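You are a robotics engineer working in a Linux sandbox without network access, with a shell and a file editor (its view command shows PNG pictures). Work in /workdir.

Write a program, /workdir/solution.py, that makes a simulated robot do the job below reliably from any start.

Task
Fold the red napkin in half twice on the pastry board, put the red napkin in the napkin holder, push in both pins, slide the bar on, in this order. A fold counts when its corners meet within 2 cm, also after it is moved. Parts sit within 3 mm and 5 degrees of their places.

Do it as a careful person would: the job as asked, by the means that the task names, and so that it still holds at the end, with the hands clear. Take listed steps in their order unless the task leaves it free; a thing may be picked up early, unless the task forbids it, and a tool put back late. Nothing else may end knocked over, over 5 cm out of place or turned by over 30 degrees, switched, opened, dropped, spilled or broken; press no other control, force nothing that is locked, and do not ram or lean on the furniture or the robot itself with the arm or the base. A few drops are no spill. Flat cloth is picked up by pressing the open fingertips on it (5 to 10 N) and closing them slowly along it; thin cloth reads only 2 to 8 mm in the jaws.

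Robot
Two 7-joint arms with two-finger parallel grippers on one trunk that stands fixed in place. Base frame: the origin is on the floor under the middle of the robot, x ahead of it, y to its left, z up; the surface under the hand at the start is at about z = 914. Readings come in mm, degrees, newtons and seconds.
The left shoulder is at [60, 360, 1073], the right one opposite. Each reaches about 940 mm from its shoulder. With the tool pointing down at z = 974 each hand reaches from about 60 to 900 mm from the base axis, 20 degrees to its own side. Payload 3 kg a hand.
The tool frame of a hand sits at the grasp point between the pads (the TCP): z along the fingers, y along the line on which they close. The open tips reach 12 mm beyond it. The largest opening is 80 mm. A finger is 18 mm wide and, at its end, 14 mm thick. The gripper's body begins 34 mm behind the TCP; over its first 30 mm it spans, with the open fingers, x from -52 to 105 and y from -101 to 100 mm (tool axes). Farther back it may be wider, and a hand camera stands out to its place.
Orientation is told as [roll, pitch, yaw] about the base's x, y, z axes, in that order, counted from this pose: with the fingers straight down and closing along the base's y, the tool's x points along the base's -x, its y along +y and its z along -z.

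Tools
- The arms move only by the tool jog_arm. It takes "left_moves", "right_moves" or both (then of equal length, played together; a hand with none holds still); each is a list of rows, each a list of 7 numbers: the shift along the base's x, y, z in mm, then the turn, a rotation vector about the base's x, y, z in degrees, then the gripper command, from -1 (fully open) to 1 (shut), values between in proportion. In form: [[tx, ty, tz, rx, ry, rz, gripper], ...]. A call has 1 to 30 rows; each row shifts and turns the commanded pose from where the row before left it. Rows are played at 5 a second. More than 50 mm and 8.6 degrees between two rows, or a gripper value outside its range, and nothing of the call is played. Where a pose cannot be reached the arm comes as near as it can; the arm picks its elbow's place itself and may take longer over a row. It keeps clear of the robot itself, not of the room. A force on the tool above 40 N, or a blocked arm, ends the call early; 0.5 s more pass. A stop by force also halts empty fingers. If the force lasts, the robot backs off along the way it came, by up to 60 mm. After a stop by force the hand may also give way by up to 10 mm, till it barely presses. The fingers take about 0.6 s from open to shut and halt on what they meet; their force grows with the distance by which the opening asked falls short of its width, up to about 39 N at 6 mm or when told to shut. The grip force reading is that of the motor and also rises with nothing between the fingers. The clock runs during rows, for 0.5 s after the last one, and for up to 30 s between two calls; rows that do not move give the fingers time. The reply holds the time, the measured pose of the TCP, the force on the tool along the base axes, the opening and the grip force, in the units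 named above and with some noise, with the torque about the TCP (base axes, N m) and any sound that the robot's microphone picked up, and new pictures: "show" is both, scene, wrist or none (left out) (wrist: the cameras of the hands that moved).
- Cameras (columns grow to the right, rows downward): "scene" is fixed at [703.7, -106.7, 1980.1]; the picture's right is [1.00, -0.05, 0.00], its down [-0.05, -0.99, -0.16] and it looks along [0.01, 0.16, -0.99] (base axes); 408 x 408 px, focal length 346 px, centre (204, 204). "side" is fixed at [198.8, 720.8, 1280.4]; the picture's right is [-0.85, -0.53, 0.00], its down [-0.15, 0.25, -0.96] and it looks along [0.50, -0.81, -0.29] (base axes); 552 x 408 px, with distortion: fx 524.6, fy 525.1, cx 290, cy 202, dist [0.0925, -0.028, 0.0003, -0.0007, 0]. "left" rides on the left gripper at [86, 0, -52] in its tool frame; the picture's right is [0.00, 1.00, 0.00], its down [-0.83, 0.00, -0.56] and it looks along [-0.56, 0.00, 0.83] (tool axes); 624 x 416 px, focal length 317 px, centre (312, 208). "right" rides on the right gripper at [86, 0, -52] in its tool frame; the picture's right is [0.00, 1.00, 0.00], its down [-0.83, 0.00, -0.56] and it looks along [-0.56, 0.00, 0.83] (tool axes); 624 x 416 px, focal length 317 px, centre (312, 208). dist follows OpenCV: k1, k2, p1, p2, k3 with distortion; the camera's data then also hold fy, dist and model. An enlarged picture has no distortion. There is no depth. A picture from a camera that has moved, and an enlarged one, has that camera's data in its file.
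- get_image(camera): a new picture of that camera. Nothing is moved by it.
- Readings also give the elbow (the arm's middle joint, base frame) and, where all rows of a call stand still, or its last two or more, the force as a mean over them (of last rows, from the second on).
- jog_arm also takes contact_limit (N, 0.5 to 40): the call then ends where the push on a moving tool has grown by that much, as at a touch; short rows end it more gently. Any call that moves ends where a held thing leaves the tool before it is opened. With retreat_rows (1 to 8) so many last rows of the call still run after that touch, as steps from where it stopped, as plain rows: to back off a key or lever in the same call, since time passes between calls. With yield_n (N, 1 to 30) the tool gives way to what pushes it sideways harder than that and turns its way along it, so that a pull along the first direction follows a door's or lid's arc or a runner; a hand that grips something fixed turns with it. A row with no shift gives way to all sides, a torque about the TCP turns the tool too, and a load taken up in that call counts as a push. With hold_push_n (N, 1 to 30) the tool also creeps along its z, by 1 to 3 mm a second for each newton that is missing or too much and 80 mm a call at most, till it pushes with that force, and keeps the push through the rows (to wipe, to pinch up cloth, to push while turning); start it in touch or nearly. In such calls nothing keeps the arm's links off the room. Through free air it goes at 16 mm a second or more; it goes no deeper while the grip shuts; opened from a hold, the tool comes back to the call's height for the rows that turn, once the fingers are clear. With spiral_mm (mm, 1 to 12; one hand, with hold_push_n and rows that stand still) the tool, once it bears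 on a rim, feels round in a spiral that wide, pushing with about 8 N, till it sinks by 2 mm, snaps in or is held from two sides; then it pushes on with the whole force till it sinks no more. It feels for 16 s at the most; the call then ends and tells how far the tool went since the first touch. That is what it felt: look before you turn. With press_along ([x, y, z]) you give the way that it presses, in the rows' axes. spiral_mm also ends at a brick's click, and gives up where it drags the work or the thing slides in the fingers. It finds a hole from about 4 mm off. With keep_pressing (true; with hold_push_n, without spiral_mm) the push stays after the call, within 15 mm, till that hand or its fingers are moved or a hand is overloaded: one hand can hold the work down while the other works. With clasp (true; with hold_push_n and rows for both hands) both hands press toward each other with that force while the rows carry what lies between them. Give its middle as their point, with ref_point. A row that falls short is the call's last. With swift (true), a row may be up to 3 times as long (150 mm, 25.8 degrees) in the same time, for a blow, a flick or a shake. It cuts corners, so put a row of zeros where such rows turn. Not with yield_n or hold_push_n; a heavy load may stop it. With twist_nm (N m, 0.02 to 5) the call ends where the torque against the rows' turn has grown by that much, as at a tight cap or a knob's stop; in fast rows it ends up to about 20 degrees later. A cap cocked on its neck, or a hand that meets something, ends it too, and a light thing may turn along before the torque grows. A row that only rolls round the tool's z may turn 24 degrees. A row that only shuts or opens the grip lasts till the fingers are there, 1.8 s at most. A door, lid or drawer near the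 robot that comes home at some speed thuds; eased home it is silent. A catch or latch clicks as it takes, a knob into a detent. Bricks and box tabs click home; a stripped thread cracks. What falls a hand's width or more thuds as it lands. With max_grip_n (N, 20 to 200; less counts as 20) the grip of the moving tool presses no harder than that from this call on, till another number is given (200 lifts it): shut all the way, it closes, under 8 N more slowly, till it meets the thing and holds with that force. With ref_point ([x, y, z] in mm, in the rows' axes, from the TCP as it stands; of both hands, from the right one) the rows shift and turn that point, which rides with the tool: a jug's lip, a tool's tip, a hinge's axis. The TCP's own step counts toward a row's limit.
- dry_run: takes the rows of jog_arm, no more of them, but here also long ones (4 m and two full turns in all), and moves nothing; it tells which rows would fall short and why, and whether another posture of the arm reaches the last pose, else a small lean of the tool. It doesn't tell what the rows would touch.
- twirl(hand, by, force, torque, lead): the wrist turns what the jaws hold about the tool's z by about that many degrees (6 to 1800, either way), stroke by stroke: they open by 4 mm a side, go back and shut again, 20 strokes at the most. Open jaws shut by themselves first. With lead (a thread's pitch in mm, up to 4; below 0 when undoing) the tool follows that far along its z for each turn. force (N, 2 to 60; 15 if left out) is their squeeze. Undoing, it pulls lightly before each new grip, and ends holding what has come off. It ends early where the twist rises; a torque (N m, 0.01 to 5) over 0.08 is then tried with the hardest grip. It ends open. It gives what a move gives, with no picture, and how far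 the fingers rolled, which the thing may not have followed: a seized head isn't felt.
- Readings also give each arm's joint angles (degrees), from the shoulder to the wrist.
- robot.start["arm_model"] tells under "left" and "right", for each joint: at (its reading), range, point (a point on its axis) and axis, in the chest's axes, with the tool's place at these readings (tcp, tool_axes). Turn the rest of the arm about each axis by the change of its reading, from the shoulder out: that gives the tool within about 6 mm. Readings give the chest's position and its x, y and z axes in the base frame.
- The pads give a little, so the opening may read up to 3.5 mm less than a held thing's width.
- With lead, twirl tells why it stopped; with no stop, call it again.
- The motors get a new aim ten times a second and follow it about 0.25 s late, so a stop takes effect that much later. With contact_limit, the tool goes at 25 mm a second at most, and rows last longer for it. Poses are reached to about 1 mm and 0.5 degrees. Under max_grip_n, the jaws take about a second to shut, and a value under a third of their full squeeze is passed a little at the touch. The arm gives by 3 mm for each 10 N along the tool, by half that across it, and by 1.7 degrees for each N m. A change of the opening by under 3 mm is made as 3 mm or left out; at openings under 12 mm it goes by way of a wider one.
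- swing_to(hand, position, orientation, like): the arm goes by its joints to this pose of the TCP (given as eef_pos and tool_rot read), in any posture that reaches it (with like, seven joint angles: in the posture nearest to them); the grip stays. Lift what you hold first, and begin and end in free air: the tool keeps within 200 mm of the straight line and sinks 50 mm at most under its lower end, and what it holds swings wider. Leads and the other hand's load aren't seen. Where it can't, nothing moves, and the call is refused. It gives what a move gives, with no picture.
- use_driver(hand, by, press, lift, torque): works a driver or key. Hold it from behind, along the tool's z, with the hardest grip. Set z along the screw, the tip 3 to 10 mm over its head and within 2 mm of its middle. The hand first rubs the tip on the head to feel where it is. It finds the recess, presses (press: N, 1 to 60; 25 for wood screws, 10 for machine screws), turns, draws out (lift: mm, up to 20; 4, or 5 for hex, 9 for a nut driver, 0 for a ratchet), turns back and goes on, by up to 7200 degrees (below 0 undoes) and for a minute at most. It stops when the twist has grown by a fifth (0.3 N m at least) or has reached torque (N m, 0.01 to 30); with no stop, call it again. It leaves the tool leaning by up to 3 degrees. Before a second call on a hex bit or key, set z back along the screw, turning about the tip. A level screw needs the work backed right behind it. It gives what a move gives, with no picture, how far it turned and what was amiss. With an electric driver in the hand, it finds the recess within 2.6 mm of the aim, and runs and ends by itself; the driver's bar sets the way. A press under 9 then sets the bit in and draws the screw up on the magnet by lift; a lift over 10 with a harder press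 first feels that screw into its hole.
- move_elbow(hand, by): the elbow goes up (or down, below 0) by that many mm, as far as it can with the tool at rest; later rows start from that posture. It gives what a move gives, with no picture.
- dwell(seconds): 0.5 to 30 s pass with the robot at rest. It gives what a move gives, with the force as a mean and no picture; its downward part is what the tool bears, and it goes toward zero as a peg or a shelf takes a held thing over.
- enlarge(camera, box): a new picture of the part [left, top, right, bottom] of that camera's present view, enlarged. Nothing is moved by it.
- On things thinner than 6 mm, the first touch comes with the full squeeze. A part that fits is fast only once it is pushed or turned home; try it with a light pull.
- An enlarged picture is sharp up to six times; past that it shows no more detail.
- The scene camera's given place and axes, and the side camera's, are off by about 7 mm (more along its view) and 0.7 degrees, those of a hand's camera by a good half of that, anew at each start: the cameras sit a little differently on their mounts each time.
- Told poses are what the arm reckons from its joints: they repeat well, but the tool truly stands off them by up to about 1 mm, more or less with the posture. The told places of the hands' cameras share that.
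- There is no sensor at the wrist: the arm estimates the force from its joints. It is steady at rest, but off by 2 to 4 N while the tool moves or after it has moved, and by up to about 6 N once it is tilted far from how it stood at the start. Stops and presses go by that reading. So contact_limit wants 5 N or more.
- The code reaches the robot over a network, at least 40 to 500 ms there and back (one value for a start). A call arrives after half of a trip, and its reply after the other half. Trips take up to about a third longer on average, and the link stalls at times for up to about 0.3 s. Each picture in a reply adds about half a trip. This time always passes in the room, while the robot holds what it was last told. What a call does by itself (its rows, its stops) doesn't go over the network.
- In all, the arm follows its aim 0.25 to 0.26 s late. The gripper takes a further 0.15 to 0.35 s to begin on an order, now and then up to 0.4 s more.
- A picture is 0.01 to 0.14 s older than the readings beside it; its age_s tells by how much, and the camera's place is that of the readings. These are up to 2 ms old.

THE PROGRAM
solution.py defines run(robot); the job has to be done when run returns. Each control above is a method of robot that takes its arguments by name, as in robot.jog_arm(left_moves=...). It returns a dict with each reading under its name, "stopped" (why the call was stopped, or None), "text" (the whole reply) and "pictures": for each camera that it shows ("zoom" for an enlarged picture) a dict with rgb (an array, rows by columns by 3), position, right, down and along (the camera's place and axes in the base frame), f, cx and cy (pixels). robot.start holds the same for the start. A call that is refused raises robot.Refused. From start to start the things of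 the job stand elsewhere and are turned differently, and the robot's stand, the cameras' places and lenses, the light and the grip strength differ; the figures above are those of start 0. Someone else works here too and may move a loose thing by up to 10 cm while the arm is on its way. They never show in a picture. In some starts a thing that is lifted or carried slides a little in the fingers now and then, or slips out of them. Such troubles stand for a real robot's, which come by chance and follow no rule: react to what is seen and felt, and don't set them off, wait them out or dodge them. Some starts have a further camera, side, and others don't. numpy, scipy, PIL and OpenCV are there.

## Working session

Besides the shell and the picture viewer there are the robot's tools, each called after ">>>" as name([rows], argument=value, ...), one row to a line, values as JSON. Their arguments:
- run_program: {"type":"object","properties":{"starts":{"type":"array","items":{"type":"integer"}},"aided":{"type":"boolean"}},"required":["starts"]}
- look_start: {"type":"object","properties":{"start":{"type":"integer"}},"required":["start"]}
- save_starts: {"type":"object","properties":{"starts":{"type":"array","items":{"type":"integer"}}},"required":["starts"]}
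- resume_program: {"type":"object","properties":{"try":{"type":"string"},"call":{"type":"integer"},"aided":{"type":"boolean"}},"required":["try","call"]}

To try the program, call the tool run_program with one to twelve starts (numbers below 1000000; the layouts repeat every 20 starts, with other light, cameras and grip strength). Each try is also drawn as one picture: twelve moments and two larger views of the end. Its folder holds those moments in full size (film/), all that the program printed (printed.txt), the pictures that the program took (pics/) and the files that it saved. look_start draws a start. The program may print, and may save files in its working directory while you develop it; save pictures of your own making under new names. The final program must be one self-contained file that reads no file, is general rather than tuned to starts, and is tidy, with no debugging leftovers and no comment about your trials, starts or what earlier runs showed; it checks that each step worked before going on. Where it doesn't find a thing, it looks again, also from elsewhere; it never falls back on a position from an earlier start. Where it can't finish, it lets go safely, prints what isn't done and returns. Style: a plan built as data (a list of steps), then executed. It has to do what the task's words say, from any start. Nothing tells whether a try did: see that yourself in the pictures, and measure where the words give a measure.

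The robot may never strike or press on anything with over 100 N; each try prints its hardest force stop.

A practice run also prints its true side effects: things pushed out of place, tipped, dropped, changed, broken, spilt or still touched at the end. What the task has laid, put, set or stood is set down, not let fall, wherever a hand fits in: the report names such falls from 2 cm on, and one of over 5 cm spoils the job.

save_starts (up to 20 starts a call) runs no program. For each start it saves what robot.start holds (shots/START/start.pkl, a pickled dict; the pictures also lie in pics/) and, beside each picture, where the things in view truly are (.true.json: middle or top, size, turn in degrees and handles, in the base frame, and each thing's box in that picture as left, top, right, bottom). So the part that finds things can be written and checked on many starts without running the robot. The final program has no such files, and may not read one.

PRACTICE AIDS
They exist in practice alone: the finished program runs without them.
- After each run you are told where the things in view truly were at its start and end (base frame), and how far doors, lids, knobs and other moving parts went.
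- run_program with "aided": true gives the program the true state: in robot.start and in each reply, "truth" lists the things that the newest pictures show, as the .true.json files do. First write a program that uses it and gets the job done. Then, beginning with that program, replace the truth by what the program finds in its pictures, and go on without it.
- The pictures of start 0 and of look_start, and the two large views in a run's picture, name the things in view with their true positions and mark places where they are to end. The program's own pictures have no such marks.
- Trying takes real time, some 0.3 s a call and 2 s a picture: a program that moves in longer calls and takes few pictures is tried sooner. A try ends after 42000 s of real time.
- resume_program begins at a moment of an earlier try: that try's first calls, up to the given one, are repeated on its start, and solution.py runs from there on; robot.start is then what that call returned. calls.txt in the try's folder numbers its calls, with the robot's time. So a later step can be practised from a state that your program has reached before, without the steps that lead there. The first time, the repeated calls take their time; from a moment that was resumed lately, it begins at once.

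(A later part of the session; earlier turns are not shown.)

```bash
cd /workdir && ls -la . src dev runs | head -120 && cat src/1_head.py
```

```text
.:
total 56
drwxr-xr-x  9 agent agent  4096 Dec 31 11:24 .
drwxr-xr-x 22 root  root   4096 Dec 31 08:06 ..
drwxr-xr-x  2 agent agent  4096 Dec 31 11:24 dev
-rw-r--r--  1 agent agent   671 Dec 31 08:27 grid.py
drwxr-xr-x  2 agent agent  4096 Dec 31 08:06 pics
drwxr-xr-x 38 agent agent  4096 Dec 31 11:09 runs
drwxr-xr-x 22 agent agent  4096 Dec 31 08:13 shots
-rw-r--r--  1 agent agent 10280 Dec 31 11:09 solution.py
drwxr-xr-x  2 agent agent  4096 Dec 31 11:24 src
drwxr-xr-x  3 agent agent  4096 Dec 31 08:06 start0
-rw-r--r--  1 agent agent  1095 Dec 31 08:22 truth.py
drwxr-xr-x  2 agent agent  4096 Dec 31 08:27 v

dev:
total 88
drwxr-xr-x 2 agent agent 4096 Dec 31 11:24 .
drwxr-xr-x 9 agent agent 4096 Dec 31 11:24 ..
-rw-r--r-- 1 agent agent 6644 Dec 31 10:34 base.py
-rw-r--r-- 1 agent agent 3651 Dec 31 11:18 cal.py
-rw-r--r-- 1 agent agent  965 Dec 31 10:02 centre.py
-rw-r--r-- 1 agent agent 1656 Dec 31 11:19 col.py
-rw-r--r-- 1 agent agent 1623 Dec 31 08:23 e1.py
-rw-r--r-- 1 agent agent 6304 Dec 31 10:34 e10.py
-rw-r--r-- 1 agent agent 3636 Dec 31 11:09 e11.py
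-rw-r--r-- 1 agent agent 2049 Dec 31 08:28 e2.py
-rw-r--r-- 1 agent agent 2172 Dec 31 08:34 e3.py
-rw-r--r-- 1 agent agent 2127 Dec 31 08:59 e4.py
-rw-r--r-- 1 agent agent 3580 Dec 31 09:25 e5.py
-rw-r--r-- 1 agent agent 5064 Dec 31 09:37 e6.py
-rw-r--r-- 1 agent agent 1211 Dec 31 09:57 e7.py
-rw-r--r-- 1 agent agent 5301 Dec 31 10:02 e8.py
-rw-r--r-- 1 agent agent 1029 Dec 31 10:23 e9.py
-rw-r--r-- 1 agent agent 2880 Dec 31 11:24 t1.py

runs:
total 152
drwxr-xr-x 38 agent agent 4096 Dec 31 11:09 .
drwxr-xr-x  9 agent agent 4096 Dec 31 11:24 ..
drwxr-xr-x  4 agent agent 4096 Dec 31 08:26 002_start0
drwxr-xr-x  4 agent agent 4096 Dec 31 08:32 003_start10
drwxr-xr-x  4 agent agent 4096 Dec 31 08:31 003_start13
drwxr-xr-x  4 agent agent 4096 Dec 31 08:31 003_start3
drwxr-xr-x  4 agent agent 4096 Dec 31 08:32 003_start5
drwxr-xr-x  4 agent agent 4096 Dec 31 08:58 004_start10
drwxr-xr-x  4 agent agent 4096 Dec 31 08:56 004_start13
drwxr-xr-x  4 agent agent 4096 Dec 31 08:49 004_start15
drwxr-xr-x  4 agent agent 4096 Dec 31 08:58 004_start17
drwxr-xr-x  4 agent agent 4096 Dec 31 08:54 004_start3
drwxr-xr-x  4 agent agent 4096 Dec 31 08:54 004_start5
drwxr-xr-x  4 agent agent 4096 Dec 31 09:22 005_start17
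drwxr-xr-x  4 agent agent 4096 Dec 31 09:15 005_start3
drwxr-xr-x  4 agent agent 4096 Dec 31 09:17 005_start4
drwxr-xr-x  4 agent agent 4096 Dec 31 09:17 005_start9
drwxr-xr-x  4 agent agent 4096 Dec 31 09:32 006_start0
drwxr-xr-x  4 agent agent 4096 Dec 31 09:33 006_start1
drwxr-xr-x  4 agent agent 4096 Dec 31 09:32 006_start17
drwxr-xr-x  4 agent agent 4096 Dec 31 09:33 006_start4
drwxr-xr-x  4 agent agent 4096 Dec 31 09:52 007_start10
drwxr-xr-x  4 agent agent 4096 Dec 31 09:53 007_start13
drwxr-xr-x  4 agent agent 4096 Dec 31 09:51 007_start17
drwxr-xr-x  4 agent agent 4096 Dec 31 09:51 007_start19
drwxr-xr-x  4 agent agent 4096 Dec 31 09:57 008_start17
drwxr-xr-x  4 agent agent 4096 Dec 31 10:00 009_start17
drwxr-xr-x  4 agent agent 4096 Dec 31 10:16 010_start0
drwxr-xr-x  4 agent agent 4096 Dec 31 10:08 010_start1
drwxr-xr-x  4 agent agent 4096 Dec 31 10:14 010_start17
drwxr-xr-x  4 agent agent 4096 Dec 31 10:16 010_start4
drwxr-xr-x  4 agent agent 4096 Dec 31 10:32 011_start17
drwxr-xr-x  4 agent agent 4096 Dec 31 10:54 012_start0
drwxr-xr-x  4 agent agent 4096 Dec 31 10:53 012_start1
drwxr-xr-x  4 agent agent 4096 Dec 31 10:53 012_start17
drwxr-xr-x  4 agent agent 4096 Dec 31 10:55 012_start4
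drwxr-xr-x  4 agent agent 4096 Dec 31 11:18 013_start0
drwxr-xr-x  4 agent agent 4096 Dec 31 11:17 013_start17

src:
total 40
drwxr-xr-x 2 agent agent  4096 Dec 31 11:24 .
drwxr-xr-x 9 agent agent  4096 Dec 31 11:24 ..
-rw-r--r-- 1 agent agent  4237 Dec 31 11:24 1_head.py
-rw-r--r-- 1 agent agent  4475 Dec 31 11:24 2_arms.py
-rw-r--r-- 1 agent agent 15931 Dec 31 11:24 3_vision.py
"""Fold the napkin twice, lay it in its holder, push in the pins, slide the bar on.

Everything is found with the two hand cameras, which are first calibrated on the counter.
Neither arm reaches both the parts and the holder, so the left hand sets each part down on
the cleared board and the right hand takes it from there.
Units are mm, degrees and newtons, in the base frame.
"""
import itertools
import math
from typing import Callable, NamedTuple

import cv2
import numpy as np
from scipy.optimize import least_squares, minimize
from scipy.spatial.transform import Rotation

LEFT, RIGHT = HANDS = ("left", "right")
SIDE = {LEFT: 1, RIGHT: -1}
OTHER = {LEFT: RIGHT, RIGHT: LEFT}
X, Y, Z = np.eye(3)

# The robot.
DOWN = np.diag([-1.0, 1.0, -1.0])
SHOULDER = {h: np.array([60.0, 360.0 * SIDE[h], 1073.0]) for h in HANDS}
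FLANGE, WRIST_OFFSET, WRIST_REACH = 207, 88, 703
TIP = 12                # from the TCP to the fingertips
FINGER = (18, 14)       # width and thickness of a fingertip
STIFFNESS = 2.3         # N for each mm that a hand is told to go into a surface
EMPTY_GAP = 0.9         # shut jaws that read less hold nothing

# The things.
COUNTER = 914
BOARD_SIZE, BOARD_TOP = 350, COUNTER + 12
HOLDER_FLOOR, HOLDER_TOP, HOLDER_INSIDE = COUNTER + 8, COUNTER + 26, 210
BLOCK_TOP, BLOCK_DEPTH = COUNTER + 20, 16
PIN_LENGTH, PIN_RADIUS, PIN_SPACING, SOCKET_DEPTH = 56, 4, 232, 18
BAR_LENGTH, BAR_WIDTH, BAR_HEIGHT = 254, 22, 18


class Failed(Exception):
    """A step did not work."""


# ---------------------------------------------------------------- geometry

def vec(*values):
    return np.array(values, float)


def norm(v):
    return float(np.linalg.norm(v))


def unit(v):
    return v / norm(v)


def at(p, z):
    return vec(p[0], p[1], z)


def heading(v):
    return math.degrees(math.atan2(v[1], v[0]))


def toward(angle):
    return vec(math.cos(math.radians(angle)), math.sin(math.radians(angle)), 0)


def wrap(angle, period):
    return (angle + period / 2) % period - period / 2


def turn(rotvec):
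    return Rotation.from_rotvec(rotvec, degrees=True).as_matrix()


def turn_between(a, b):
    return Rotation.from_matrix(b @ a.T).as_rotvec(degrees=True)


def tool(yaw, lean=0.0, azimuth=None):
    """Axes of a hand that points down, yawed, with its fingers then leant toward an azimuth."""
    azimuth = yaw if azimuth is None else azimuth
    return turn(lean * toward(azimuth - 90)) @ turn(yaw * Z) @ DOWN


def in_reach(hand, p, axes):
    z = axes[:, 2]
    d = p - FLANGE * z - SHOULDER[hand]
    return math.hypot(d @ z, norm(d - (d @ z) * z) - WRIST_OFFSET) < WRIST_REACH


def least_lean(hand, *stops):
    """The smallest lean with which a hand reaches every (point, yaw, azimuth)."""
    for lean in range(41):
        if all(in_reach(hand, p, tool(yaw, lean, azimuth)) for p, yaw, azimuth in stops):
            return lean
    raise Failed(f"the {hand} hand does not reach that far")


def tip_drop(axes, gap):
    """How far the lowest corner of the fingertips lies below the TCP."""
    return float(np.abs(axes[2]) @ [FINGER[0] / 2, gap / 2 + FINGER[1], TIP])


class Rect(NamedTuple):
    """A level rectangle: u runs along its length and w across it, to the left of u."""
    centre: np.ndarray
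    yaw: float
    length: float = 0.0
    width: float = 0.0

    @property
    def u(self):
        return toward(self.yaw)

    @property
    def w(self):
        return toward(self.yaw + 90)

    def point(self, along, across=0.0, up=0.0):
        return self.centre + self.u * along + self.w * across + Z * up

    def corner(self, end, side):
        return self.point(end * self.length / 2, side * self.width / 2)

    def margin(self, p):
        """How far points lie inside the nearest edge."""
        d = p - self.centre
        return np.minimum(self.length / 2 - np.abs(d @ self.u), self.width / 2 - np.abs(d @ self.w))


def bounding_rect(points, yaw=0.0):
    """The smallest rectangle round the points, with u within 45 degrees of yaw."""
    yaw += wrap(cv2.minAreaRect(points[:, :2].astype(np.float32))[2] - yaw, 90)
    axes = turn(yaw * Z)
    low, high = (points @ axes).min(0), (points @ axes).max(0)
    return Rect(axes @ (low + high) / 2, yaw, *(high - low)[:2])
```

```bash
cd /workdir && cat src/2_arms.py
```

```text
# ---------------------------------------------------------------- motion

class Arms:
    """Moves the hands to absolute poses, keeping track of what they were last told."""

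    def __init__(self, robot):
        self.robot = robot
        self.reply = robot.start
        self.aim = {h: self.pose(h) for h in HANDS}
        self.opening = {h: self.gap(h) for h in HANDS}

    def pos(self, hand):
        return vec(*self.reply[hand + "_eef_pos"])

    def pose(self, hand):
        angles = self.reply[hand + "_tool_rot"]
        return self.pos(hand), Rotation.from_euler("xyz", angles, degrees=True).as_matrix() @ DOWN

    def gap(self, hand):
        return self.reply[hand + "_finger_gap"]

    def load(self, hand):
        return self.reply[hand + "_contact_force"][2]

    def holds(self, hand):
        return self.opening[hand] == 0 and self.gap(hand) > EMPTY_GAP

    def play(self, paths, **options):
        """Play equally long lists of poses. Tells whether the hands got to their end."""
        for first in range(0, len(next(iter(paths.values()))), 30):
            moves = {}
            for hand, path in paths.items():
                poses = [self.aim[hand]] + path[first:first + 30]
                grip = 1 - self.opening[hand] / 40
                moves[hand + "_moves"] = [np.r_[q - p, turn_between(a, b), grip].tolist()
                                          for (p, a), (q, b) in zip(poses, poses[1:])]
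                self.aim[hand] = poses[-1]
            self.reply = self.robot.jog_arm(**moves, **options)
            astray = any(norm(self.aim[h][0] - self.pos(h)) > 14 for h in paths)
            if self.reply["stopped"] or "out of reach" in self.reply["text"] or astray:
                self.aim.update({h: self.pose(h) for h in paths})
                return False
        return True

    def attempt(self, goals, step=40.0, **options):
        """Take each hand through (waypoints..., end axes or None) in straight lines."""
        routes = {h: [self.aim[h][0], *goal[:-1]] for h, goal in goals.items()}
        turns = {h: np.zeros(3) if goal[-1] is None else turn_between(self.aim[h][1], goal[-1])
                 for h, goal in goals.items()}
        legs = np.max([np.linalg.norm(np.diff(r, axis=0), axis=1) for r in routes.values()], 0)
        legs += 1e-3
        rows = max(legs.sum() / step, max(norm(t) for t in turns.values()) / 8.2)
        counts = np.ceil(rows * legs / legs.sum()).astype(int)
        paths = {}
        for hand, route in routes.items():
            points = [a + (b - a) * k / n for a, b, n in zip(route, route[1:], counts)
                      for k in range(1, n + 1)]
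            paths[hand] = [(p, turn(turns[hand] * k / len(points)) @ self.aim[hand][1])
                           for k, p in enumerate(points, 1)]
        return self.play(paths, **options)

    def move(self, goals, step=40.0, **options):
        if not self.attempt(goals, step, **options):
            raise Failed(self.reply["stopped"] or "a hand fell short of its goal")

    def shift(self, offsets, step=40.0):
        self.move({h: (self.aim[h][0] + d, None) for h, d in offsets.items()}, step)

    def jaws(self, hands, opening, rows=1):
        self.opening.update(dict.fromkeys(hands, opening))
        self.play({h: [self.aim[h]] * rows for h in hands})

    def press(self, forces, surface, most=10.0):
        """Lower the fingertips on a surface till each hand pushes with its force.

        Gives for each hand the commanded height at which it would just touch.
        """
        level = {h: surface + tip_drop(self.aim[h][1], self.opening[h]) for h in forces}
        self.move({h: (at(self.aim[h][0], level[h] + 14), at(self.aim[h][0], level[h] + 4), None)
                   for h in forces}, step=25)
        free = {h: self.load(h) for h in forces}
        down = {h: 4 + forces[h] / STIFFNESS for h in forces}
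        for _ in range(6):
            self.shift({h: -Z * d for h, d in down.items()}, step=4)
            push = {h: self.load(h) - free[h] for h in forces}
            down = {h: float(np.clip((forces[h] - push[h]) / STIFFNESS, -2.5, 2.5))
                    for h in forces if not -1.5 < push[h] - forces[h] < 3}
            if any(self.aim[h][0][2] < level[h] - most for h in down):
                raise Failed("the fingertips felt nothing under them")
            if not down:
                break
        return {h: self.aim[h][0][2] + push[h] / STIFFNESS for h in forces}
```

```bash
cd /workdir && cat src/3_vision.py
```

```text
# ---------------------------------------------------------------- pictures

def tones(rgb):
    """Redness, yellowness and lightness of each pixel, as logarithms."""
    r, g, b = np.log(cv2.GaussianBlur(rgb.astype(np.float32), (0, 0), 0.8) + 4).transpose(2, 0, 1)
    return np.dstack([r - g, g - b, r])


def stone_tone(rgb):
    """The tones of the counter in a picture; all colours are judged against them."""
    t = tones(rgb).reshape(-1, 3)
    t = t[(t[:, 0] < 0.35) & (t[:, 1] > -0.05) & (t[:, 1] < 0.38) & (t[:, 2] > 3.9)]
    if len(t) < 1000:
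        raise Failed("the counter is not in view")
    return np.median(t, 0)


class View:
    """A hand camera's picture, with the camera's place corrected for its mount."""

    def __init__(self, picture, pose, gap, mount=np.zeros(6), stone=np.zeros(3)):
        self.f = vec(picture["f"], picture.get("fy", picture["f"]))
        self.middle = vec(picture["cx"], picture["cy"]) - 0.5
        self.rgb = np.ascontiguousarray(picture["rgb"])
        if "dist" in picture:
            lens = np.vstack([np.c_[np.diag(self.f), self.middle], Z])
            self.rgb = cv2.undistort(self.rgb, lens, vec(*picture["dist"]))
        self.told = (vec(*picture["position"]),
                     np.array([picture[k] for k in ("right", "down", "along")], float).T)
        self.set_mount(mount)
        self.tones = (tones(self.rgb) - stone).astype(np.float32)
        self.clear = np.ones(self.rgb.shape[:2], np.uint8)
        finger = [(-3, 14), (16, 14), (-3, -12), (5, -40), (36, -40)]
        for side in (-1, 1):
            body = np.array([(x, side * (gap / 2 + y), z) for y, z in finger for x in (-11, 11)])
            shape = self.pixel(pose[0] + body @ pose[1].T).astype(np.int32)
            cv2.fillConvexPoly(self.clear, cv2.convexHull(shape), 0)

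    def set_mount(self, mount):
        eye, axes = self.told
        self.eye, self.axes = eye + axes @ mount[:3], axes @ turn(mount[3:])

    def pixel(self, points):
        d = (points - self.eye) @ self.axes
        return self.middle + self.f * d[..., :2] / np.maximum(d[..., 2:], 1)

    def point(self, pixels, z):
        d = (pixels - self.middle) / self.f @ self.axes[:, :2].T + self.axes[:, 2]
        return self.eye + d * (z - self.eye[2]) / d[..., 2:]

    def sample(self, points):
        """The tones at a grid of points, and which of them the camera sees."""
        u, v = self.pixel(points).astype(np.float32).transpose(2, 0, 1)
        return (cv2.remap(self.tones, u, v, cv2.INTER_LINEAR, borderMode=cv2.BORDER_REPLICATE),
                cv2.remap(self.clear, u, v, cv2.INTER_NEAREST) > 0)


class Map:
    """A level rectangle as seen from straight above, each spot taken from the nearest view."""

    def __init__(self, views, area, cell=1.0):
        self.cell = cell
        along, across = np.meshgrid(np.arange(-area.length / 2, area.length / 2, cell),
                                    np.arange(-area.width / 2, area.width / 2, cell))
        self.points = area.point(along[..., None], across[..., None])
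        merged = np.zeros(self.points.shape, np.float32)
        nearest = np.full(along.shape, np.inf)
        for view in views:
            colour, seen = view.sample(self.points)
            distance = np.where(seen, np.linalg.norm(self.points - view.eye, axis=2), np.inf)
            merged = np.where((distance < nearest)[..., None], colour, merged)
            nearest = np.minimum(distance, nearest)
        self.seen = np.isfinite(nearest)
        self.red, self.yellow, self.light = cv2.split(merged)


def morph(mask, operation, size):
    disc = cv2.getStructuringElement(cv2.MORPH_ELLIPSE, (size, size))
    return cv2.morphologyEx(mask.astype(np.uint8), operation, disc) > 0


def patches(mask, least):
    """The connected parts of a mask with at least so many cells, largest first."""
    _, labels, stats, _ = cv2.connectedComponentsWithStats(mask.astype(np.uint8))
    sizes = stats[1:, cv2.CC_STAT_AREA]
    return [labels == k + 1 for k in np.argsort(-sizes)[:20] if sizes[k] >= least]


def peaks(score, least, count, apart=9):
    """Rows and columns of the highest local maxima."""
    top = (score >= cv2.dilate(score, np.ones((apart, apart)))) & (score > least)
    cells = np.argwhere(top)[np.argsort(-score[top])[:count]]
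    return cells[:, 0], cells[:, 1]


def worktop(z):
    """The stretch of counter that the arms can work on."""
    return Rect(vec(740, 0, z), 0, 560, 1300)


def matching_pixels(a, b):
    """Pairs of pixels at which two views show the same speck on the counter."""
    half, search = 14, 16
    maps = [Map([view], worktop(COUNTER + 4)) for view in (a, b)]
    detail = [cv2.GaussianBlur(m.light - m.red, (0, 0), 1.2)
              - cv2.GaussianBlur(m.light - m.red, (0, 0), 7) for m in maps]
    both = cv2.erode((maps[0].seen & maps[1].seen).astype(np.uint8), np.ones((41, 41)))
    wide = half + search
    both = np.pad(both[wide:-wide, wide:-wide], wide)
    specks = cv2.goodFeaturesToTrack(detail[0], 250, 0.002, 14, mask=both, blockSize=9)
    pairs = []
    for x, y in [] if specks is None else specks[:, 0].astype(int):
        score = cv2.matchTemplate(detail[1][y - wide:y + wide + 1, x - wide:x + wide + 1],
                                  detail[0][y - half:y + half + 1, x - half:x + half + 1],
                                  cv2.TM_CCOEFF_NORMED)
        j, i = np.unravel_index(score.argmax(), score.shape)
        if score[j, i] > 0.8 and 0 < i < 2 * search and 0 < j < 2 * search:
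            fine = [(p - r) / (2 * (p - 2 * q + r) - 1e-9)
                    for p, q, r in (score[j, i - 1:i + 2], score[j - 1:j + 2, i])]
            spot = maps[0].points[y, x]
            pairs.append([a.pixel(spot), b.pixel(spot + at(vec(i, j) - search + fine, 0))])
    return np.reshape(pairs, (-1, 2, 2))


def fit_mount(views):
    """The shift and turn of a camera on its mount that make its views agree."""
    pairs = [(a, b, matching_pixels(a, b)) for a, b in itertools.combinations(views, 2)]
    if sum(len(pixels) for _, _, pixels in pairs) < 40:
        raise Failed("the hand camera's views have too little in common")

    def misfit(mount):
        for view in views:
            view.set_mount(mount)
        errors = [0.3 * mount / vec(4, 4, 4, 0.4, 0.4, 0.4)]
        for a, b, pixels in pairs:
            low, high = [(a.point(pixels[:, 0], z) - b.point(pixels[:, 1], z))[:, :2]
                         for z in (COUNTER, COUNTER + 1)]
            rate = high - low
            height = -(low * rate).sum(1) / ((rate * rate).sum(1) + 5e-4)
            errors += [(low + rate * height[:, None]).ravel(), 0.2 * np.tanh(height / 3)]
        return np.concatenate(errors)

    return least_squares(misfit, np.zeros(6), loss="soft_l1", f_scale=0.4).x


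# ---------------------------------------------------------------- finding things

def dyed_cloth(top):
    """The napkin's lattice of red and pink stripes in a map."""
    dyed = (top.red - 1.3 * top.yellow > 0.13) & (top.yellow < 0.07) & (top.light > -1.3)
    parts = patches(morph(dyed & top.seen, cv2.MORPH_OPEN, 3), 500)
    reds = [np.count_nonzero(part & (top.red > 0.5)) for part in parts]
    if not parts or max(reds) < 150:
        raise Failed("the napkin is not in view")
    return parts[int(np.argmax(reds))]


def pale_wood(top):
    return top.seen & (top.yellow > 0.16) & (top.yellow - top.red > 0.03) & (top.light > -0.75)


def find_board(views):
    top = Map(views, worktop(BOARD_TOP))
    wood = morph(pale_wood(top), cv2.MORPH_OPEN, 5)
    covered = morph(wood | dyed_cloth(top), cv2.MORPH_CLOSE, 9)
    for part in patches(covered, 30000):
        if np.any(part & wood):
            board = bounding_rect(top.points[part & wood])
            if max(abs(board.length - BOARD_SIZE), abs(board.width - BOARD_SIZE)) < 16:
                return Rect(board.centre, board.yaw, BOARD_SIZE, BOARD_SIZE)
    raise Failed("the pastry board is not in full view")


def napkin_outline(views, ground):
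    """Points on the napkin's visible edge, as it lies on the board or the holder's floor."""
    top = Map(views, Rect(ground.point(0, 0, 2), ground.yaw, ground.length + 220,
                          ground.width + 220))
    dyed = dyed_cloth(top)
    shade = cv2.blur(top.light * dyed, (61, 61)) / (cv2.blur(dyed * 1.0, (61, 61)) + 1e-6)
    white = (top.seen & (top.yellow < 0.1) & (top.light > shade - 0.15)
             & (ground.margin(top.points) > 5) & morph(dyed, cv2.MORPH_DILATE, 41))
    cloth = morph(morph(dyed | white, cv2.MORPH_CLOSE, 3), cv2.MORPH_OPEN, 3)
    cloth = max(patches(cloth, 100), key=lambda part: np.count_nonzero(part & dyed))
    contours, _ = cv2.findContours(cloth.astype(np.uint8), cv2.RETR_EXTERNAL, cv2.CHAIN_APPROX_NONE)
    x, y = max(contours, key=len)[:, 0].T
    visible = morph(top.seen, cv2.MORPH_ERODE, 5)[y, x]
    if not visible.any():
        raise Failed("the napkin's edge is not in view")
    return top.points[y[visible], x[visible]]


def napkin_corner(outline, guess, out_a, out_b):
    """Where the two edges meet that face out_a and out_b, near a guess."""
    near = outline[np.linalg.norm((outline - guess)[:, :2], axis=1) < 50]
    if len(near) < 20:
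        raise Failed("the napkin's corner is not where it was")
    tip = near[np.argmax(near @ (out_a + out_b))]
    if norm((tip - guess)[:2]) > 42:
        raise Failed("the napkin's corner is not where it was")
    near = outline[np.linalg.norm(outline - tip, axis=1) < 28] - tip
    return tip + sum(out * np.percentile(near @ out, 92) for out in (out_a, out_b))


def ring_kernel(cell, *bands):
    """A filter that adds up weighted means over (inner radius, outer radius, weight) bands."""
    n = math.ceil(max(band[1] for band in bands) / cell) + 1
    radius = np.hypot(*np.mgrid[-n:n + 1, -n:n + 1])
    kernel = np.zeros(radius.shape)
    for inner, outer, weight in bands:
        band = np.clip(np.minimum(radius - inner / cell, outer / cell - radius) + 0.5, 0, 1)
        kernel += weight * band / band.sum()
    return kernel


def find_rings(views, area, cell):
    """Middles of the brass rings in an area, the clearest first."""
    top = Map(views, area, cell)
    brass = np.clip((top.yellow - top.red - 0.05) / 0.3, 0, 1) * top.seen
    score = cv2.filter2D(brass, -1, ring_kernel(cell, (5, 8, 1), (8, 11, -1)))
    return top.points[peaks(score, 0.3, 12, round(12 / cell))]


def find_holder(views, area=worktop(HOLDER_TOP), cell=1.0):
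    """The holder's floor, with u along the line through its two sockets."""
    for a, b in itertools.combinations(find_rings(views, area, cell), 2):
        if abs(norm(a - b) - PIN_SPACING) < 7:
            holder = Rect(at((a + b) / 2, HOLDER_FLOOR), wrap(heading(b - a), 180),
                          HOLDER_INSIDE, HOLDER_INSIDE)
            walls = [Map(views, Rect(p, holder.yaw, 10, 180), 2) for p in (a, b)]
            if all(np.median(wall.red[wall.seen]) > 0.06 for wall in walls):
                return holder
    raise Failed("the napkin holder's sockets are not in view")


def brass_streaks(view):
    """The pixels of each patch of brass in a view."""
    red, yellow, light = cv2.split(view.tones)
    brass = (yellow - 0.5 * red > 0.42) & (light > -1.9) & (view.clear > 0)
    brass = morph(morph(brass, cv2.MORPH_CLOSE, 5), cv2.MORPH_OPEN, 3)
    return [np.argwhere(part)[:, ::-1].astype(float) for part in patches(brass, 60)]


def fit_silhouette(view, corners, start, inside):
    """Fit a convex body to a picture. Gives its parameters and the contrast along its edge.

    corners(parameters) are the body's points; inside(tones) is 1 on it and 0 beside it.
    """
    image = cv2.GaussianBlur(inside(view.tones).astype(np.float32), (0, 0), 1.2)

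    def contrast(parameters):
        hull = cv2.convexHull(view.pixel(corners(parameters)).astype(np.float32))[:, 0]
        sides = np.roll(hull, -1, 0) - hull
        lengths = np.linalg.norm(sides, axis=1) + 1e-6
        ends = np.cumsum(lengths)
        way = (np.arange(400) + 0.5) / 400 * ends[-1]
        k = np.searchsorted(ends, way)
        edge = hull[k] + sides[k] * (1 - (ends[k] - way) / lengths[k])[:, None]
        out = sides[k][:, ::-1] * [1, -1] / lengths[k][:, None]
        u, v = np.float32([edge - 1.5 * out, edge + 1.5 * out]).transpose(2, 0, 1)
        values = cv2.remap(image, u, v, cv2.INTER_LINEAR)
        seen = cv2.remap(view.clear, u, v, cv2.INTER_NEAREST).all(0)
        return float(np.mean((values[0] - values[1]) * seen))

    simplex = np.vstack([start, start + np.eye(len(start))])
    best = minimize(lambda p: -contrast(p), start, method="Nelder-Mead",
                    options=dict(initial_simplex=simplex, xatol=0.03, fatol=1e-4))
    return best.x, -best.fun


def brassy(t):
    return np.clip((t[..., 1] - 0.5 * t[..., 0] - 0.27) / 0.3, 0, 1)


def upright_pins(view, ground, height):
    """Feet of the pins that stand so high above a level."""
    rim = np.array([toward(a) for a in range(0, 360, 20)])
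    body = np.vstack([rim * PIN_RADIUS, rim * PIN_RADIUS + Z * (height - 1),
                      rim * (PIN_RADIUS - 1) + Z * height])
    feet = []
    for pixels in brass_streaks(view):
        low, high = view.point(pixels, ground), view.point(pixels, ground + height)
        away = unit(at(low.mean(0) - view.eye, 0))
        by_foot = ((low - view.eye) @ away).min() + PIN_RADIUS
        by_head = ((high - view.eye) @ away).max() - PIN_RADIUS
        guess = at(view.eye + away * by_head, ground)
        if abs(by_foot - by_head) < 10 and worktop(ground).margin(guess) > 0:
            foot, contrast = fit_silhouette(view, lambda p: at(p, ground) + body, guess[:2], brassy)
            if contrast > 0.25:
                feet.append(at(foot, ground))
    return feet


def find_bar(view, ground):
    """The bar as it lies on a level: two dark holes on a smooth grey strip with straight edges."""
    top = Map([view], worktop(ground + BAR_HEIGHT))
    grey = (np.abs(top.red) < 0.12) & (np.abs(top.yellow) < 0.15) & top.seen
    darkness = cv2.filter2D(top.light, -1, ring_kernel(1, (0, 4.5, -1), (6, 9, 1)))
    darkness *= cv2.filter2D(grey * np.float32(1), -1, ring_kernel(1, (6, 9, 1))) > 0.6
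    cells = peaks(darkness, 0.08, 150)
    holes = zip(top.points[cells], darkness[cells])
    best, bar = 0.0, None
    for (a, dark_a), (b, dark_b) in itertools.combinations(holes, 2):
        if abs(norm(a - b) - PIN_SPACING) < 7 and dark_a + dark_b > 0.5:
            found = Rect(at((a + b) / 2, ground), wrap(heading(b - a), 180), BAR_LENGTH, BAR_WIDTH)
            strip = Map([view], Rect((a + b) / 2, found.yaw, 210, 35))
            if strip.seen.mean() < 0.9 or np.abs([strip.red, strip.yellow])[:, 11:25].mean() > 0.08:
                continue
            slope = np.abs(cv2.blur(strip.light[2:] - strip.light[:-2], (31, 1)))
            edges = [np.median(band.max(0)) for band in (slope[2:10], slope[-10:-2])]
            grain = np.abs(np.diff(strip.light[11:25, ::3], 2, axis=1)).mean()
            score = math.sqrt(edges[0] * edges[1] * dark_a * dark_b) / (grain + 0.01)
            if score > best:
                best, bar = score, found
    if best < 1.2:
        raise Failed("the bar is not in view")
    return bar


def bar_on_wood(view, guess):
    """The exact place of the bar, from its outline against the board."""
    def corners(p):
        bar = guess._replace(centre=guess.point(p[0], p[1]), yaw=guess.yaw + p[2] / 2)
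        return np.array([bar.corner(end, side) + Z * z
                         for end in (-1, 1) for side in (-1, 1) for z in (0, BAR_HEIGHT)])

    p, contrast = fit_silhouette(view, corners, np.zeros(3),
                                 lambda t: np.clip((0.27 - t[..., 1]) / 0.22, 0, 1))
    if contrast < 0.2:
        raise Failed("the bar's outline is not clear")
    return guess._replace(centre=guess.point(p[0], p[1]), yaw=guess.yaw + p[2] / 2)
```

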